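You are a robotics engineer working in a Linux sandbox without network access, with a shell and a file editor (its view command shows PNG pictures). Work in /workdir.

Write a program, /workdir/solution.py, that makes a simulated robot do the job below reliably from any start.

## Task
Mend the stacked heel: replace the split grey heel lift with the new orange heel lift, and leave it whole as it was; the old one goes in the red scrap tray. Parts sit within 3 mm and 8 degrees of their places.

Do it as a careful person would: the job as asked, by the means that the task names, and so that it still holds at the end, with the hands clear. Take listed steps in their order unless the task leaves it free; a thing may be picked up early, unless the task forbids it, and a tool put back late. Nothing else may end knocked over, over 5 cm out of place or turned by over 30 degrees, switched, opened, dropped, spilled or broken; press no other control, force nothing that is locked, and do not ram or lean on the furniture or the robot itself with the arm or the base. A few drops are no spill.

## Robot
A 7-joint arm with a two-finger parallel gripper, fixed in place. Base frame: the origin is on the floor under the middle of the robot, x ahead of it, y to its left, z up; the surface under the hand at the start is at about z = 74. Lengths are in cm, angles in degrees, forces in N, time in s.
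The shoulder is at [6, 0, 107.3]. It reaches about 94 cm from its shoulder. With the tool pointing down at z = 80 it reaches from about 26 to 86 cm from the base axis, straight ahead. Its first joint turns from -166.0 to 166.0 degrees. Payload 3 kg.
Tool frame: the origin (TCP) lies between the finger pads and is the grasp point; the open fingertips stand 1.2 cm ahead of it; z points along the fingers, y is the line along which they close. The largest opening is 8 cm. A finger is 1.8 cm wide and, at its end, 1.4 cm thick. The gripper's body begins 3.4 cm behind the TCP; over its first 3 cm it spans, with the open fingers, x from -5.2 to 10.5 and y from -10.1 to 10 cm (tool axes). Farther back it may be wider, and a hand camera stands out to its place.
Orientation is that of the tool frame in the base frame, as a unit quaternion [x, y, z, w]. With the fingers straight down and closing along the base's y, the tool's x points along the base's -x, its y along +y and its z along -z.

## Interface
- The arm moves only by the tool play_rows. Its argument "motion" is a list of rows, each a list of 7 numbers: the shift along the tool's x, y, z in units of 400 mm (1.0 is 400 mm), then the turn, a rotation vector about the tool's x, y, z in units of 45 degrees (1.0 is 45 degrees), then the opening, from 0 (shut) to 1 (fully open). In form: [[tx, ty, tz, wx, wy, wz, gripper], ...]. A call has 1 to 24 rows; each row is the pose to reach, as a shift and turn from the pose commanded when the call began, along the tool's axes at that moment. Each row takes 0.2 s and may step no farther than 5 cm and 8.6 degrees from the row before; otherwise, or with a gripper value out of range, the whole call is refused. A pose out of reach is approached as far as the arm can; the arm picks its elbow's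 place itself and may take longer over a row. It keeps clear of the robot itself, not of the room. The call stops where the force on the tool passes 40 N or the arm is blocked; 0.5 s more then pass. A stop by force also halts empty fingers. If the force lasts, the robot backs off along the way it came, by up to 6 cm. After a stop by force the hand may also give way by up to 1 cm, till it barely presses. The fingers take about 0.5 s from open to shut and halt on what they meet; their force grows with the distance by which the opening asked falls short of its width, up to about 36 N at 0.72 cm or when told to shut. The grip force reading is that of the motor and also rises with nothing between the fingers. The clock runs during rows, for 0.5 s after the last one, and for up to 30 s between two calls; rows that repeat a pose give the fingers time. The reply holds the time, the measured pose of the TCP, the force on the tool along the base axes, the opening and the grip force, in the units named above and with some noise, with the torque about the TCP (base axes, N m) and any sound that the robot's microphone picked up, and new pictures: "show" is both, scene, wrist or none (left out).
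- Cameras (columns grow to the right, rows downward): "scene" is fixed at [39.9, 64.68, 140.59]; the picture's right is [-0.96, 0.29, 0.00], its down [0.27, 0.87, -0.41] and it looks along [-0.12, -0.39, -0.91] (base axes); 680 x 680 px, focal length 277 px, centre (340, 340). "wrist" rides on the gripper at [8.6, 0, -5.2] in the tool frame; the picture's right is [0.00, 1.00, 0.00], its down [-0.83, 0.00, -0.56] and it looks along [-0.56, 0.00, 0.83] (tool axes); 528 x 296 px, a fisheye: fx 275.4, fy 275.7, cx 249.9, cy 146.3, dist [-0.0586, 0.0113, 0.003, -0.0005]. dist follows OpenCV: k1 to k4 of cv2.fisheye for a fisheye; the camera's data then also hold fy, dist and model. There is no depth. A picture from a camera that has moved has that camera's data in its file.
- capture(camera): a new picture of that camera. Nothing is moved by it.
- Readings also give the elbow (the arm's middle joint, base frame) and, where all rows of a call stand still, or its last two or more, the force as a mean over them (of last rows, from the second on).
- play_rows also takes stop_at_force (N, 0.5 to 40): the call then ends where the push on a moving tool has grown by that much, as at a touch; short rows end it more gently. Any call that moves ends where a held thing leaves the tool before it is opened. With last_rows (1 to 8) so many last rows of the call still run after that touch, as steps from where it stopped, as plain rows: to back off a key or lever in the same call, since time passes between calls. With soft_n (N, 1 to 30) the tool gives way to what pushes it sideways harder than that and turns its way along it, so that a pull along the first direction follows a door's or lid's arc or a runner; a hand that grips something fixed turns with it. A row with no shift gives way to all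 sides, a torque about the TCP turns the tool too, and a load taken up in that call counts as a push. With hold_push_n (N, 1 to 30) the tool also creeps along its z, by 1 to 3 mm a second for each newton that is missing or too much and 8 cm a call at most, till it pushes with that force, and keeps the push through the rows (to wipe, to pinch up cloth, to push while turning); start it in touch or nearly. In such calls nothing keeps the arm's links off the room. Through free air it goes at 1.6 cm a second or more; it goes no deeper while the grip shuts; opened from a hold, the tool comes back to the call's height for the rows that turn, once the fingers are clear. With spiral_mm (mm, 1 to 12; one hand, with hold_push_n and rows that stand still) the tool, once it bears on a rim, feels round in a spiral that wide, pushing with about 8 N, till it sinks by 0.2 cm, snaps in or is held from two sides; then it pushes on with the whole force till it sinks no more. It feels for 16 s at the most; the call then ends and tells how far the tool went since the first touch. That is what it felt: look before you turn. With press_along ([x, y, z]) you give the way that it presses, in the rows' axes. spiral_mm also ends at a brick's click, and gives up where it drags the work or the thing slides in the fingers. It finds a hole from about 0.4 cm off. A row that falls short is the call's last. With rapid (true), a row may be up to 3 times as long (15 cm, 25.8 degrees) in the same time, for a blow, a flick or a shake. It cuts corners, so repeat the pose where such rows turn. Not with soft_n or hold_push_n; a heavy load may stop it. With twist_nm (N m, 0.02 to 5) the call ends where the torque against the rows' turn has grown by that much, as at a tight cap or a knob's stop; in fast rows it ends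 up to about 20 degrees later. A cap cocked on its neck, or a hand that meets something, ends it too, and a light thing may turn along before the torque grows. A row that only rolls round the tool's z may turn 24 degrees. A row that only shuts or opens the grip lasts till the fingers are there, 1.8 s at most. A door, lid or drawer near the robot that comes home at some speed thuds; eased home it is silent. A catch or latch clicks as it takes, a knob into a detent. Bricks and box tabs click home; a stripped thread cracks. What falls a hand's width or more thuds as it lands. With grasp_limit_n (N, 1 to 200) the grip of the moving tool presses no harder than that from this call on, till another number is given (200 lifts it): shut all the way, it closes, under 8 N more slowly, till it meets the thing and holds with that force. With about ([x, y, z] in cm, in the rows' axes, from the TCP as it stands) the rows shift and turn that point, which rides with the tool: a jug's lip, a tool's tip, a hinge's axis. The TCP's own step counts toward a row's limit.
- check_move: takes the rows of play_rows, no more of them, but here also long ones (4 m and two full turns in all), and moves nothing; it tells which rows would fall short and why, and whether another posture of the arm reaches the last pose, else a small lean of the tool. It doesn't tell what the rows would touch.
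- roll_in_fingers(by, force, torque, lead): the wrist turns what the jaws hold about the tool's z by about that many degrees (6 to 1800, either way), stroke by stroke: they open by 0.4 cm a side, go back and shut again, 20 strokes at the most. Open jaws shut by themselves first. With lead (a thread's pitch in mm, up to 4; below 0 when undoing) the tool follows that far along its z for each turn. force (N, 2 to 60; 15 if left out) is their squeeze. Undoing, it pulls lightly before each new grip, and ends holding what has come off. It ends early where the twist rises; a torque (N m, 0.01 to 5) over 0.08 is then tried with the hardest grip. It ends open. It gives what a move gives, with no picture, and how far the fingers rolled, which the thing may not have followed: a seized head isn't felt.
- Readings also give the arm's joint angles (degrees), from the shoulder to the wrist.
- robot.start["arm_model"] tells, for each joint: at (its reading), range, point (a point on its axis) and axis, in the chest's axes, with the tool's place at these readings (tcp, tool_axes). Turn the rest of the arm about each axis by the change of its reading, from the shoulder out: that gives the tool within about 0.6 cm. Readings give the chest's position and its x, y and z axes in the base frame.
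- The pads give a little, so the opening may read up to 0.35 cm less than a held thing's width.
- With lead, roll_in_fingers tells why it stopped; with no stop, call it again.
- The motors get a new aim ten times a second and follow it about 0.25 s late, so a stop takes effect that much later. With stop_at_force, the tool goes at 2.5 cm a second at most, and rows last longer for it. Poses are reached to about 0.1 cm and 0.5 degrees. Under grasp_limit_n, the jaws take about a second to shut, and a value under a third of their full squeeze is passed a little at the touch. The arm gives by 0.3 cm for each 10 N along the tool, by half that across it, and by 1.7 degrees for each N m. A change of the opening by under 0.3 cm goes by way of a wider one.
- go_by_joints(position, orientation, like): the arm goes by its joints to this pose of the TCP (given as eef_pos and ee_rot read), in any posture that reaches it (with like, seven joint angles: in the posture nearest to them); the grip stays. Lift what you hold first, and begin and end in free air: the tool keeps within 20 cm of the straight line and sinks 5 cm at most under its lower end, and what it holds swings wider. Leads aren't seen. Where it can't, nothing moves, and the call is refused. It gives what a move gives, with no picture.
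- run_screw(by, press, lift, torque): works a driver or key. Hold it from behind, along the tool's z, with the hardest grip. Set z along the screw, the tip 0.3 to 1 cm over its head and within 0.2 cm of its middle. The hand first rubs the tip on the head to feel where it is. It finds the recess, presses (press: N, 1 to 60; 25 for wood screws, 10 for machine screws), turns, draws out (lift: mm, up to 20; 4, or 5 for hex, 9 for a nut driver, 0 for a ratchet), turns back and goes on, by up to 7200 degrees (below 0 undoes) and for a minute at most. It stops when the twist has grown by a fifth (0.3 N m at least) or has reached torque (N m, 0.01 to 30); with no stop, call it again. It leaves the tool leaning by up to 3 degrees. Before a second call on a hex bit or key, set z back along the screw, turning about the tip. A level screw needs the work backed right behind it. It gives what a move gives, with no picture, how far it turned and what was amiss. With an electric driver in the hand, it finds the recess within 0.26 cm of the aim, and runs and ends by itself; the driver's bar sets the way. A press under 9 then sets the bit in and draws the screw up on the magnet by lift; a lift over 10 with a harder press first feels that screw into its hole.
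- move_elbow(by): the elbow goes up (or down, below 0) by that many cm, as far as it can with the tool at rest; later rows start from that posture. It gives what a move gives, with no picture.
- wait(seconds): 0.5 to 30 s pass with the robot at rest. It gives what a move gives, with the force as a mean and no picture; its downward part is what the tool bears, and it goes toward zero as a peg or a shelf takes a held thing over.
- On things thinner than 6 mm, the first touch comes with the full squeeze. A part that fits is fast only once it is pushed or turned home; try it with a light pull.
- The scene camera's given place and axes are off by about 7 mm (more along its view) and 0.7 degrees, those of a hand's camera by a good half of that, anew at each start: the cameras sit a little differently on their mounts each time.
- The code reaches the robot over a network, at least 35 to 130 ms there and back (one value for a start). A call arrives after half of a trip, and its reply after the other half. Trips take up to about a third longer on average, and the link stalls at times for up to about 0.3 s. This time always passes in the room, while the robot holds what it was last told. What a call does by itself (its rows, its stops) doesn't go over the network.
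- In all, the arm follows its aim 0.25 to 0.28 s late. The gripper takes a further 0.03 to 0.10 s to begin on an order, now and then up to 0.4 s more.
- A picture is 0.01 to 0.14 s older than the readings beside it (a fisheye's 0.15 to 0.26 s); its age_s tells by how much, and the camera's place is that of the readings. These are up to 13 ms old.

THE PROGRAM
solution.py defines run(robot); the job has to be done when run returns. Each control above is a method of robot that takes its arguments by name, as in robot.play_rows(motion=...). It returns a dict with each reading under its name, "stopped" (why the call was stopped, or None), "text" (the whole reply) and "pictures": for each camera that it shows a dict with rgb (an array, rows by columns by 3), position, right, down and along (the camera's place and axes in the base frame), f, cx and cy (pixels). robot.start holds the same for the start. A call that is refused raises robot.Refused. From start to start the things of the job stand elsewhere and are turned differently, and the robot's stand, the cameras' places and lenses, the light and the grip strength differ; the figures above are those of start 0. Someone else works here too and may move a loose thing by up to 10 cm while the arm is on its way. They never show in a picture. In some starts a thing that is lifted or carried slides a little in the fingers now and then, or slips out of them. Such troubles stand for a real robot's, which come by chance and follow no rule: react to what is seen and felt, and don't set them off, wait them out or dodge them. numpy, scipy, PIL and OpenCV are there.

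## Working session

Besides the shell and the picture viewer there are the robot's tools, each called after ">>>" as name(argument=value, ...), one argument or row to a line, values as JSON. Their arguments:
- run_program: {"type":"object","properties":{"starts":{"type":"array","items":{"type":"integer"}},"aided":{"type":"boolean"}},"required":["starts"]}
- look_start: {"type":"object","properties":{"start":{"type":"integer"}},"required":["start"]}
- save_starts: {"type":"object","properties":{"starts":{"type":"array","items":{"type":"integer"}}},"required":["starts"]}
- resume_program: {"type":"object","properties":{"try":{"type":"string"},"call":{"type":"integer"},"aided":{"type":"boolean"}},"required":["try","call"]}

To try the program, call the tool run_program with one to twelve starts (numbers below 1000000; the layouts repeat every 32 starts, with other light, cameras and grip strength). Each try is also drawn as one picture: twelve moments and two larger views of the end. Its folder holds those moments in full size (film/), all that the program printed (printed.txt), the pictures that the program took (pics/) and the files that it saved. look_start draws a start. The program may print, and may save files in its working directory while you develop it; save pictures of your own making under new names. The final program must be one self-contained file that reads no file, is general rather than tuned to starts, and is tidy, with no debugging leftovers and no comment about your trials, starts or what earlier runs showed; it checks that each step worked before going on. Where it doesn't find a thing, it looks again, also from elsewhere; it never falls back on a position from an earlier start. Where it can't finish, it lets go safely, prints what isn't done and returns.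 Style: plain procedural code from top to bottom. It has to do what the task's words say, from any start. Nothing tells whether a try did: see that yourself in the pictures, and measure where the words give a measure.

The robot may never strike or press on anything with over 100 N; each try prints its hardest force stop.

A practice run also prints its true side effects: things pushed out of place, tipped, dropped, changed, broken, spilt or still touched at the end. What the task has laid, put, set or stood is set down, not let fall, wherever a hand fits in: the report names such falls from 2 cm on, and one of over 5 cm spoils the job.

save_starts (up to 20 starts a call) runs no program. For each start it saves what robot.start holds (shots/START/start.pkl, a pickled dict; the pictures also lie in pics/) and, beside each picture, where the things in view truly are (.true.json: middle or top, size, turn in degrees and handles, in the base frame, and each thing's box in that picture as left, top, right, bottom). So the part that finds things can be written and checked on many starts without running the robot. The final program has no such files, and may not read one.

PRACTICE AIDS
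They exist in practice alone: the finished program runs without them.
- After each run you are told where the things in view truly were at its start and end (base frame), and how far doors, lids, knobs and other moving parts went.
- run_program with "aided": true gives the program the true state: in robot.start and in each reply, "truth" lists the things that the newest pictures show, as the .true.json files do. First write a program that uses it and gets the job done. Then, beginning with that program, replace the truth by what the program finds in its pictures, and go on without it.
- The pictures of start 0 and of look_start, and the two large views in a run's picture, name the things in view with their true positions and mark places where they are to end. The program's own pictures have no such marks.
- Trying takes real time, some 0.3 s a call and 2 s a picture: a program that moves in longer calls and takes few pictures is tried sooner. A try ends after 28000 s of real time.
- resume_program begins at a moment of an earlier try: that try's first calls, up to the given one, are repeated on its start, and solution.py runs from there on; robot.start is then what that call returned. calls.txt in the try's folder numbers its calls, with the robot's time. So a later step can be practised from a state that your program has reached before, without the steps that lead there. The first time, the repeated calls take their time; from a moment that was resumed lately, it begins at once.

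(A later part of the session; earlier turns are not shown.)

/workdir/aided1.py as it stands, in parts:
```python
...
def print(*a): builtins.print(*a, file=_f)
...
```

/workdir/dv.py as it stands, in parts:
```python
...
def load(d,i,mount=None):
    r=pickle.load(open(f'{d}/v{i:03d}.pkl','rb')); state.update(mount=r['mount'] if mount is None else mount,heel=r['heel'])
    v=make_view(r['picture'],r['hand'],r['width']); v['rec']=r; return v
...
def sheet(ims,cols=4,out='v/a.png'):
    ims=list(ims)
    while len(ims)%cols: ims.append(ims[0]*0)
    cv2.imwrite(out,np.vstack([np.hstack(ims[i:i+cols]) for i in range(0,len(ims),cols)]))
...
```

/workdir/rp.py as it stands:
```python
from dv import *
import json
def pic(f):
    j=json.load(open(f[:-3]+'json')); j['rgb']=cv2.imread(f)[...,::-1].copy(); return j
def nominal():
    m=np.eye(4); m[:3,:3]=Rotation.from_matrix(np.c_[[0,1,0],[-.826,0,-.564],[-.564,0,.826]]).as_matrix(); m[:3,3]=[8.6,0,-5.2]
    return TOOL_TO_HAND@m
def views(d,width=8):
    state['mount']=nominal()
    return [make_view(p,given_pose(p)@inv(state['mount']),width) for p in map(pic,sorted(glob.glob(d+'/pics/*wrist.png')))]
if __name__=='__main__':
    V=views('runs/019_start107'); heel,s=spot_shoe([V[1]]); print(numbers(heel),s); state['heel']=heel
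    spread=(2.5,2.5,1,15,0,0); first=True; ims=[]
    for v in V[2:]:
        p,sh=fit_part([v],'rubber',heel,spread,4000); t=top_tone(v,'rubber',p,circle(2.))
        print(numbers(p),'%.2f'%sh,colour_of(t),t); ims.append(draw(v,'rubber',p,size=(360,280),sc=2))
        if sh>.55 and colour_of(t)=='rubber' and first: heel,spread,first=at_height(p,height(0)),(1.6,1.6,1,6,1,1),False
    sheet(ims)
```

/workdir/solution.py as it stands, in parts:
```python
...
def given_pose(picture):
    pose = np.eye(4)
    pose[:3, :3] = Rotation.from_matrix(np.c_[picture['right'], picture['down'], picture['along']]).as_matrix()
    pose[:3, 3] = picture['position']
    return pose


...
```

>>> run_program(
  starts=[136,137,138,139,140,141,142,143,144,145,146,147],
  aided=false,
)

```text
start 136: the program ran to its end; ended at 376 s after 248 calls; force stops 0; side effects: none; picture: runs/027_start136/film.png
truly, at the start (base frame, cm): beige heel lift middle [40.4, 60.2, 86.3], turned 45.0 degrees; new orange heel lift middle [58.1, 53.9, 76.0], turned 45.0 degrees; brown heel lift middle [40.5, 60.3, 87.7], turned 45.0 degrees; cream heel lift middle [40.5, 60.3, 88.4], turned 45.0 degrees; rubber top piece middle [40.6, 60.4, 89.3], turned 45.0 degrees; split grey heel lift middle [40.5, 60.3, 87.0], turned 45.0 degrees; scrap top [67.3, 46.1, 75.3], turned -45.0 degrees
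truly, at the end (base frame, cm): beige heel lift middle [40.4, 60.3, 86.3], turned 45.0 degrees; new orange heel lift middle [40.5, 60.4, 87.0], turned 46.0 degrees; brown heel lift middle [40.6, 60.3, 87.7], turned 45.0 degrees; cream heel lift middle [40.6, 60.4, 88.4], turned 45.0 degrees; rubber top piece middle [40.6, 60.4, 89.3], turned 45.0 degrees; split grey heel lift middle [67.1, 46.2, 75.6], turned -45.0 degrees; scrap top [67.3, 46.1, 75.3], turned -45.0 degrees; heeling stand middle [46.8, 66.6, 82.1], turned 45.0 degrees; heel board middle [46.8, 66.6, 74.8], turned -45.0 degrees; red scrap tray middle [67.3, 46.1, 76.3], turned -45.0 degrees; heel leaflet middle [69.3, 83.5, 87.3], turned -43.0 degrees
The heel is mended and the split lift is in the scrap tray.

start 137: the program ran to its end; ended at 375 s after 234 calls; force stops 0; side effects: none; picture: runs/027_start137/film.png
truly, at the start (base frame, cm): beige heel lift middle [40.4, 46.1, 86.3], turned 45.0 degrees; new orange heel lift middle [58.1, 39.8, 76.0], turned 45.0 degrees; brown heel lift middle [40.5, 46.2, 87.7], turned 45.0 degrees; cream heel lift middle [40.5, 46.2, 88.4], turned 45.0 degrees; rubber top piece middle [40.6, 46.2, 89.3], turned 45.0 degrees; split grey heel lift middle [40.5, 46.1, 87.0], turned 45.0 degrees; scrap top [67.3, 32.0, 75.3], turned -45.0 degrees; heeling stand middle [46.8, 52.5, 82.1], turned 45.0 degrees; heel board middle [46.8, 52.5, 74.8], turned -45.0 degrees
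truly, at the end (base frame, cm): beige heel lift middle [40.4, 46.1, 86.3], turned 45.0 degrees; new orange heel lift middle [40.5, 46.1, 87.0], turned 45.0 degrees; brown heel lift middle [40.6, 46.2, 87.7], turned 46.0 degrees; cream heel lift middle [40.6, 46.2, 88.4], turned 45.0 degrees; rubber top piece middle [40.6, 46.3, 89.3], turned 45.0 degrees; split grey heel lift middle [67.0, 32.0, 75.6], turned -45.0 degrees; scrap top [67.3, 32.0, 75.3], turned -45.0 degrees; heeling stand middle [46.8, 52.5, 82.1], turned 45.0 degrees; heel board middle [46.8, 52.5, 74.8], turned -45.0 degrees; red scrap tray middle [67.3, 32.0, 76.3], turned -45.0 degrees; heel leaflet middle [69.6, 68.5, 87.3], turned -46.0 degrees
The heel is mended and the split lift is in the scrap tray.

start 138: the program ran to its end; ended at 440 s after 281 calls; force stops 0; side effects: none; picture: runs/027_start138/film.png
truly, at the start (base frame, cm): new orange heel lift middle [51.1, 61.0, 76.0], turned 45.0 degrees; brown heel lift middle [33.4, 67.4, 87.7], turned 45.0 degrees; cream heel lift middle [33.5, 67.4, 88.4], turned 45.0 degrees; rubber top piece middle [33.5, 67.5, 89.3], turned 45.0 degrees; split grey heel lift middle [33.4, 67.3, 87.0], turned 45.0 degrees; scrap top [60.2, 53.2, 75.3], turned -45.0 degrees
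truly, at the end (base frame, cm): beige heel lift middle [33.5, 67.2, 86.3], turned 45.0 degrees; new orange heel lift middle [33.4, 67.4, 87.0], turned 45.0 degrees; brown heel lift middle [33.4, 67.4, 87.7], turned 45.0 degrees; cream heel lift middle [33.5, 67.5, 88.4], turned 45.0 degrees; rubber top piece middle [33.6, 67.4, 89.3], turned 45.0 degrees; split grey heel lift middle [59.8, 53.2, 75.6], turned -44.0 degrees; scrap top [60.2, 53.2, 75.3], turned -45.0 degrees; heeling stand middle [39.8, 73.7, 82.1], turned 45.0 degrees; heel board middle [39.7, 73.7, 74.8], turned -45.0 degrees; red scrap tray middle [60.2, 53.2, 76.3], turned -45.0 degrees; heel leaflet middle [61.8, 89.6, 87.3], turned -44.0 degrees
The heel is mended and the split lift is in the scrap tray.

start 139: the program ran to its end; ended at 421 s after 264 calls; force stops 0; side effects: none; picture: runs/027_start139/film.png
truly, at the start (base frame, cm): beige heel lift middle [40.4, 46.1, 86.3], turned 45.0 degrees; new orange heel lift middle [58.1, 39.8, 76.0], turned 45.0 degrees; brown heel lift middle [40.5, 46.2, 87.7], turned 45.0 degrees; cream heel lift middle [40.5, 46.2, 88.4], turned 45.0 degrees; rubber top piece middle [40.6, 46.2, 89.3], turned 45.0 degrees; split grey heel lift middle [40.5, 46.1, 87.0], turned 45.0 degrees; scrap top [67.3, 32.0, 75.3], turned -45.0 degrees
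truly, at the end (base frame, cm): beige heel lift middle [40.4, 46.1, 86.3], turned 46.0 degrees; new orange heel lift middle [40.4, 46.2, 87.0], turned 45.0 degrees; brown heel lift middle [40.5, 46.2, 87.7], turned 45.0 degrees; cream heel lift middle [40.6, 46.2, 88.4], turned 45.0 degrees; rubber top piece middle [40.6, 46.2, 89.3], turned 45.0 degrees; split grey heel lift middle [67.1, 32.2, 75.6], turned -43.0 degrees; scrap top [67.3, 32.0, 75.3], turned -45.0 degrees; heeling stand middle [46.8, 52.5, 82.1], turned 45.0 degrees; heel board middle [46.8, 52.5, 74.8], turned -45.0 degrees; red scrap tray middle [67.3, 32.0, 76.3], turned -45.0 degrees; heel leaflet middle [62.6, 75.8, 87.3], turned -41.0 degrees
The heel is mended and the split lift is in the scrap tray.

start 140: the program ran to its end; ended at 356 s after 230 calls; force stops 0; side effects: none; picture: runs/027_start140/film.png
truly, at the start (base frame, cm): beige heel lift middle [40.4, 60.2, 86.3], turned 45.0 degrees; new orange heel lift middle [58.1, 53.9, 76.0], turned 45.0 degrees; brown heel lift middle [40.5, 60.3, 87.7], turned 45.0 degrees; cream heel lift middle [40.5, 60.3, 88.4], turned 45.0 degrees; rubber top piece middle [40.6, 60.4, 89.3], turned 45.0 degrees; split grey heel lift middle [40.5, 60.3, 87.0], turned 45.0 degrees; scrap top [67.3, 46.1, 75.3], turned -45.0 degrees; heeling stand middle [46.8, 66.6, 82.1], turned 45.0 degrees; heel board middle [46.8, 66.6, 74.8], turned -45.0 degrees
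truly, at the end (base frame, cm): beige heel lift middle [40.4, 60.3, 86.3], turned 45.0 degrees; new orange heel lift middle [40.4, 60.3, 87.0], turned 45.0 degrees; brown heel lift middle [40.5, 60.4, 87.7], turned 45.0 degrees; cream heel lift middle [40.6, 60.4, 88.4], turned 45.0 degrees; rubber top piece middle [40.6, 60.4, 89.3], turned 45.0 degrees; split grey heel lift middle [67.1, 46.2, 75.6], turned -45.0 degrees; scrap top [67.3, 46.1, 75.3], turned -45.0 degrees; heeling stand middle [46.8, 66.6, 82.1], turned 45.0 degrees; heel board middle [46.8, 66.6, 74.8], turned -45.0 degrees; red scrap tray middle [67.3, 46.1, 76.3], turned -45.0 degrees; heel leaflet middle [61.1, 90.2, 87.3], turned -43.0 degrees
The heel is mended and the split lift is in the scrap tray.

start 141: the program ran to its end; ended at 377 s after 241 calls; force stops 0; side effects: none; picture: runs/027_start141/film.png
truly, at the start (base frame, cm): beige heel lift middle [76.2, 24.0, 86.3], turned 0.0 degrees; new orange heel lift middle [84.2, 7.0, 76.0], turned 0.0 degrees; brown heel lift middle [76.3, 24.0, 87.7], turned 0.0 degrees; cream heel lift middle [76.4, 24.0, 88.4], turned 0.0 degrees; rubber top piece middle [76.4, 24.0, 89.3], turned 0.0 degrees; split grey heel lift middle [76.2, 24.0, 87.0], turned 0.0 degrees; scrap top [85.2, -5.0, 75.3], turned -90.0 degrees
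truly, at the end (base frame, cm): beige heel lift middle [76.2, 24.0, 86.3], turned 0.0 degrees; new orange heel lift middle [76.3, 23.9, 87.0], turned 0.0 degrees; brown heel lift middle [76.3, 24.0, 87.7], turned 0.0 degrees; cream heel lift middle [76.4, 23.9, 88.4], turned 0.0 degrees; rubber top piece middle [76.4, 24.0, 89.3], turned 0.0 degrees; split grey heel lift middle [85.3, -4.7, 75.6], turned -90.0 degrees; scrap top [85.2, -5.0, 75.3], turned -90.0 degrees; heeling stand middle [85.2, 24.0, 82.1], turned 0.0 degrees; heel board middle [85.2, 24.0, 74.8], turned -90.0 degrees; red scrap tray middle [85.2, -5.0, 76.3], turned -90.0 degrees; heel leaflet middle [114.3, 16.4, 87.3], turned -91.0 degrees
The heel is mended and the split lift is in the scrap tray.

start 142: the program ran to its end; ended at 397 s after 264 calls; force stops 0; side effects: none; picture: runs/027_start142/film.png
truly, at the start (base frame, cm): beige heel lift middle [76.2, 24.0, 86.3], turned 0.0 degrees; new orange heel lift middle [84.2, 7.0, 76.0], turned 0.0 degrees; brown heel lift middle [76.3, 24.0, 87.7], turned 0.0 degrees; cream heel lift middle [76.4, 24.0, 88.4], turned 0.0 degrees; rubber top piece middle [76.4, 24.0, 89.3], turned 0.0 degrees; split grey heel lift middle [76.2, 24.0, 87.0], turned 0.0 degrees; scrap top [85.2, -5.0, 75.3], turned -90.0 degrees
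truly, at the end (base frame, cm): beige heel lift middle [76.2, 23.9, 86.3], turned 0.0 degrees; new orange heel lift middle [76.2, 24.0, 87.0], turned 0.0 degrees; brown heel lift middle [76.4, 24.1, 87.7], turned 0.0 degrees; cream heel lift middle [76.4, 24.1, 88.4], turned -1.0 degrees; rubber top piece middle [76.4, 24.0, 89.3], turned 0.0 degrees; split grey heel lift middle [85.2, -4.7, 75.6], turned -90.0 degrees; scrap top [85.2, -5.0, 75.3], turned -90.0 degrees; heeling stand middle [85.2, 24.0, 82.1], turned 0.0 degrees; heel board middle [85.2, 24.0, 74.8], turned -90.0 degrees; red scrap tray middle [85.2, -5.0, 76.3], turned -90.0 degrees; heel leaflet middle [113.4, 30.4, 87.3], turned -90.0 degrees
The heel is mended and the split lift is in the scrap tray.

start 143: the program ran to its end; ended at 417 s after 262 calls; force stops 0; side effects: none; picture: runs/027_start143/film.png
truly, at the start (base frame, cm): beige heel lift middle [47.5, 53.2, 86.3], turned 45.0 degrees; new orange heel lift middle [65.2, 46.9, 76.0], turned 45.0 degrees; brown heel lift middle [47.6, 53.3, 87.7], turned 45.0 degrees; cream heel lift middle [47.6, 53.3, 88.4], turned 45.0 degrees; rubber top piece middle [47.6, 53.3, 89.3], turned 45.0 degrees; split grey heel lift middle [47.5, 53.2, 87.0], turned 45.0 degrees; scrap top [71.3, 39.8, 75.3], turned -49.0 degrees
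truly, at the end (base frame, cm): beige heel lift middle [47.6, 53.1, 86.3], turned 45.0 degrees; new orange heel lift middle [47.5, 53.3, 87.0], turned 45.0 degrees; brown heel lift middle [47.6, 53.3, 87.7], turned 45.0 degrees; cream heel lift middle [47.7, 53.3, 88.4], turned 45.0 degrees; rubber top piece middle [47.7, 53.3, 89.3], turned 45.0 degrees; split grey heel lift middle [71.2, 39.9, 75.6], turned -44.0 degrees; scrap top [71.4, 39.9, 75.3], turned -49.0 degrees; heeling stand middle [53.9, 59.6, 82.1], turned 45.0 degrees; heel board middle [53.9, 59.6, 74.8], turned -45.0 degrees; red scrap tray middle [71.4, 39.9, 76.3], turned -49.0 degrees; heel leaflet middle [81.2, 70.3, 87.3], turned -48.0 degrees
The heel is mended and the split lift is in the scrap tray.

start 144: the program ran to its end; ended at 370 s after 238 calls; force stops 0; side effects: none; picture: runs/027_start144/film.png
truly, at the start (base frame, cm): beige heel lift middle [36.9, 63.8, 86.3], turned 45.0 degrees; new orange heel lift middle [54.6, 57.4, 76.0], turned 45.0 degrees; brown heel lift middle [37.0, 63.8, 87.7], turned 45.0 degrees; cream heel lift middle [37.0, 63.9, 88.4], turned 45.0 degrees; rubber top piece middle [37.1, 63.9, 89.3], turned 45.0 degrees; split grey heel lift middle [36.9, 63.8, 87.0], turned 45.0 degrees; scrap top [63.8, 49.6, 75.3], turned -45.0 degrees
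truly, at the end (base frame, cm): beige heel lift middle [37.0, 63.7, 86.3], turned 45.0 degrees; new orange heel lift middle [37.0, 63.8, 87.0], turned 45.0 degrees; brown heel lift middle [37.1, 63.8, 87.7], turned 45.0 degrees; cream heel lift middle [37.1, 63.8, 88.4], turned 45.0 degrees; rubber top piece middle [37.1, 63.9, 89.3], turned 45.0 degrees; split grey heel lift middle [63.6, 49.9, 75.6], turned -45.0 degrees; scrap top [63.8, 49.6, 75.3], turned -45.0 degrees; heeling stand middle [43.3, 70.1, 82.1], turned 45.0 degrees; heel board middle [43.3, 70.1, 74.8], turned -45.0 degrees; red scrap tray middle [63.8, 49.6, 76.3], turned -45.0 degrees; heel leaflet middle [68.6, 83.4, 87.3], turned -41.0 degrees
The heel is mended and the split lift is in the scrap tray.

start 145: the program ran to its end; ended at 380 s after 255 calls; force stops 0; side effects: none; picture: runs/027_start145/film.png
truly, at the start (base frame, cm): beige heel lift middle [40.4, 60.2, 86.3], turned 45.0 degrees; new orange heel lift middle [58.1, 53.9, 76.0], turned 45.0 degrees; brown heel lift middle [40.5, 60.3, 87.7], turned 45.0 degrees; cream heel lift middle [40.5, 60.4, 88.4], turned 45.0 degrees; rubber top piece middle [40.6, 60.4, 89.3], turned 45.0 degrees; split grey heel lift middle [40.4, 60.3, 87.0], turned 45.0 degrees; scrap top [67.3, 46.1, 75.3], turned -45.0 degrees
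truly, at the end (base frame, cm): beige heel lift middle [40.5, 60.2, 86.3], turned 45.0 degrees; new orange heel lift middle [40.4, 60.3, 87.0], turned 45.0 degrees; brown heel lift middle [40.6, 60.3, 87.7], turned 45.0 degrees; cream heel lift middle [40.6, 60.4, 88.4], turned 45.0 degrees; rubber top piece middle [40.6, 60.4, 89.3], turned 45.0 degrees; split grey heel lift middle [66.9, 46.4, 75.6], turned -45.0 degrees; scrap top [67.3, 46.1, 75.3], turned -45.0 degrees; heeling stand middle [46.8, 66.6, 82.1], turned 45.0 degrees; heel board middle [46.8, 66.6, 74.8], turned -45.0 degrees; red scrap tray middle [67.3, 46.1, 76.3], turned -45.0 degrees; heel leaflet middle [71.1, 82.2, 87.3], turned -44.0 degrees
The heel is mended and the split lift is in the scrap tray.

start 146: the program ran to its end; ended at 369 s after 225 calls; force stops 0; side effects: none; picture: runs/027_start146/film.png
truly, at the start (base frame, cm): beige heel lift middle [40.4, 60.2, 86.3], turned 45.0 degrees; new orange heel lift middle [58.1, 53.9, 76.0], turned 45.0 degrees; brown heel lift middle [40.5, 60.3, 87.7], turned 45.0 degrees; cream heel lift middle [40.5, 60.3, 88.4], turned 45.0 degrees; rubber top piece middle [40.6, 60.4, 89.3], turned 45.0 degrees; split grey heel lift middle [40.5, 60.3, 87.0], turned 45.0 degrees; scrap top [67.3, 46.1, 75.3], turned -45.0 degrees; red scrap tray middle [67.3, 46.1, 76.3], turned -45.0 degrees
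truly, at the end (base frame, cm): beige heel lift middle [40.4, 60.3, 86.3], turned 45.0 degrees; new orange heel lift middle [40.3, 60.3, 87.0], turned 45.0 degrees; brown heel lift middle [40.5, 60.4, 87.7], turned 45.0 degrees; cream heel lift middle [40.6, 60.4, 88.4], turned 45.0 degrees; rubber top piece middle [40.6, 60.4, 89.3], turned 45.0 degrees; split grey heel lift middle [67.2, 46.2, 75.6], turned -45.0 degrees; scrap top [67.3, 46.1, 75.3], turned -45.0 degrees; heeling stand middle [46.8, 66.6, 82.1], turned 45.0 degrees; heel board middle [46.8, 66.6, 74.8], turned -45.0 degrees; red scrap tray middle [67.3, 46.1, 76.3], turned -45.0 degrees; heel leaflet middle [68.7, 82.7, 87.3], turned -44.0 degrees
The heel is mended and the split lift is in the scrap tray.

start 147: the program ran to its end; ended at 454 s after 281 calls; force stops 0; side effects: none; picture: runs/027_start147/film.png
truly, at the start (base frame, cm): beige heel lift middle [36.9, 63.8, 86.3], turned 45.0 degrees; new orange heel lift middle [54.6, 57.5, 76.0], turned 45.0 degrees; brown heel lift middle [36.9, 63.9, 87.7], turned 45.0 degrees; cream heel lift middle [37.0, 63.9, 88.4], turned 45.0 degrees; rubber top piece middle [37.0, 63.9, 89.3], turned 45.0 degrees; split grey heel lift middle [36.9, 63.8, 87.0], turned 45.0 degrees; scrap top [63.8, 49.7, 75.3], turned -45.0 degrees; heeling stand middle [43.2, 70.2, 82.1], turned 45.0 degrees
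truly, at the end (base frame, cm): beige heel lift middle [36.9, 63.8, 86.3], turned 45.0 degrees; new orange heel lift middle [37.0, 63.9, 87.0], turned 45.0 degrees; brown heel lift middle [37.0, 63.9, 87.7], turned 45.0 degrees; cream heel lift middle [37.0, 64.0, 88.4], turned 45.0 degrees; rubber top piece middle [37.0, 63.9, 89.3], turned 45.0 degrees; split grey heel lift middle [63.4, 49.7, 75.6], turned -45.0 degrees; scrap top [63.8, 49.7, 75.3], turned -45.0 degrees; heeling stand middle [43.2, 70.2, 82.1], turned 45.0 degrees; heel board middle [43.2, 70.2, 74.8], turned -45.0 degrees; heel leaflet middle [63.7, 87.6, 87.3], turned -41.0 degrees; red scrap tray middle [63.8, 49.7, 76.3], turned -45.0 degrees
The heel is mended and the split lift is in the scrap tray.
```

```bash
cd /workdir && cmp solution.py runs/027_start147/solution.py && echo same && cat > /tmp/g.py <<'E'
from rp import *
N=nominal(); ims=[]
for s in range(136,148):
    fs=sorted(glob.glob(f'runs/027_start{s}/pics/*wrist.png'),key=lambda f:int(os.path.basename(f).split('_')[0]))
    z=[(given_pose(json.load(open(f[:-3]+'json')))@inv(N))[2,3]-88.87 for f in fs]
    first=next(k for k in range(9,len(z)) if z[k]<4)
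    idx=[k for k in range(first,len(z)) if 8.2<z[k]<9.8 and not 8.2<z[k-1]<9.8]
    print(s,len(fs),'searches after the first pick:',[os.path.basename(fs[k])[:3] for k in idx])
    for k in idx:
        for j in (k-1,k):
            im=cv2.resize(cv2.imread(fs[j]),(352,197)); cv2.putText(im,f'{s}/{os.path.basename(fs[j])[:3]}',(5,18),0,.55,(0,255,255),2); ims.append(im)
sheet(ims,4)
E
PYTHONPATH=.:$PYTHONPATH python /tmp/g.py
```

```text
same
136 41 searches after the first pick: []
137 41 searches after the first pick: []
138 52 searches after the first pick: ['097', '130', '166']
139 48 searches after the first pick: ['163']
140 41 searches after the first pick: []
141 41 searches after the first pick: []
142 46 searches after the first pick: ['240']
143 43 searches after the first pick: []
144 41 searches after the first pick: []
145 41 searches after the first pick: []
146 41 searches after the first pick: []
147 46 searches after the first pick: ['066']
```

View /workdir/v/a.png

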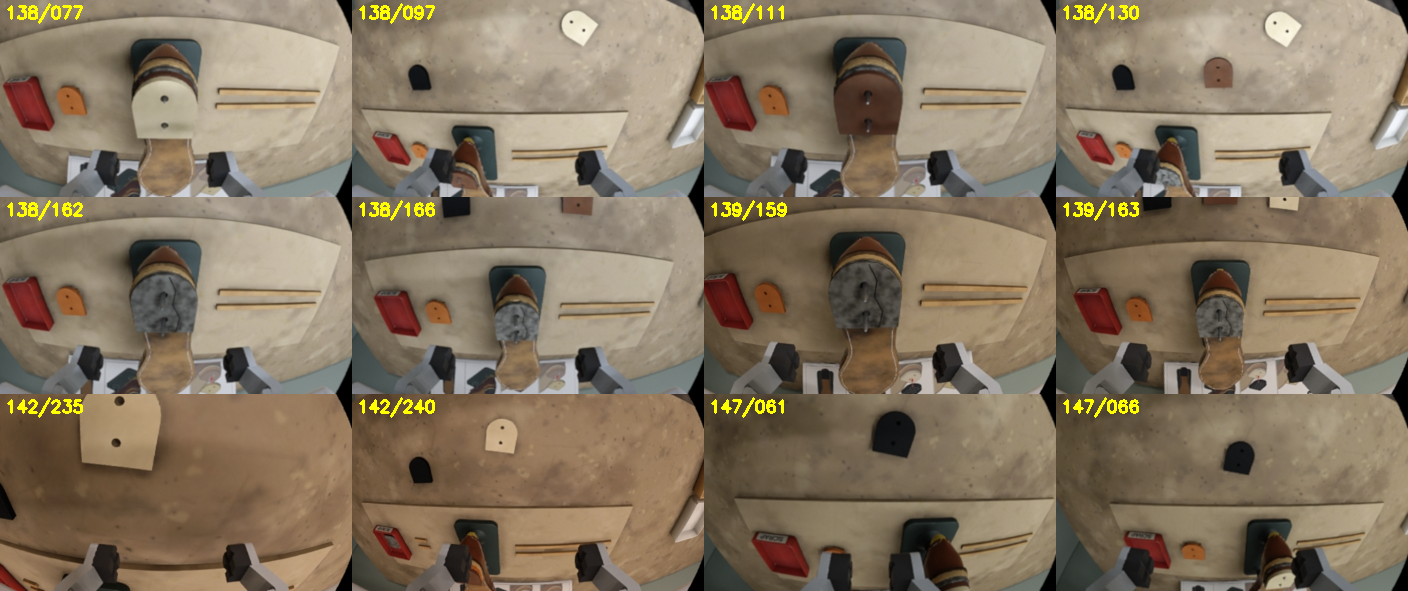

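View /workdir/runs/027_start147/film.png

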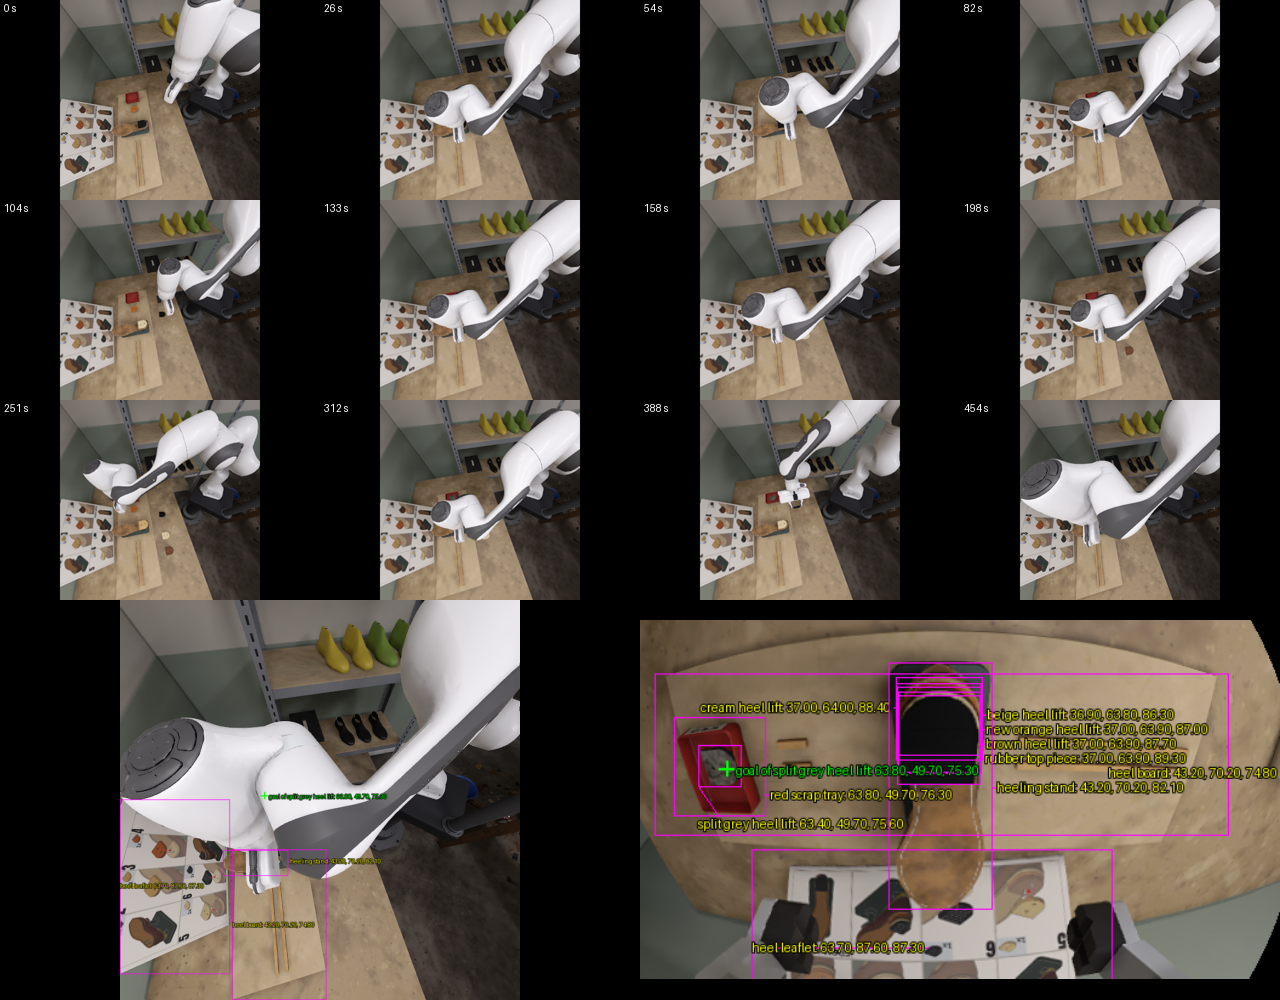

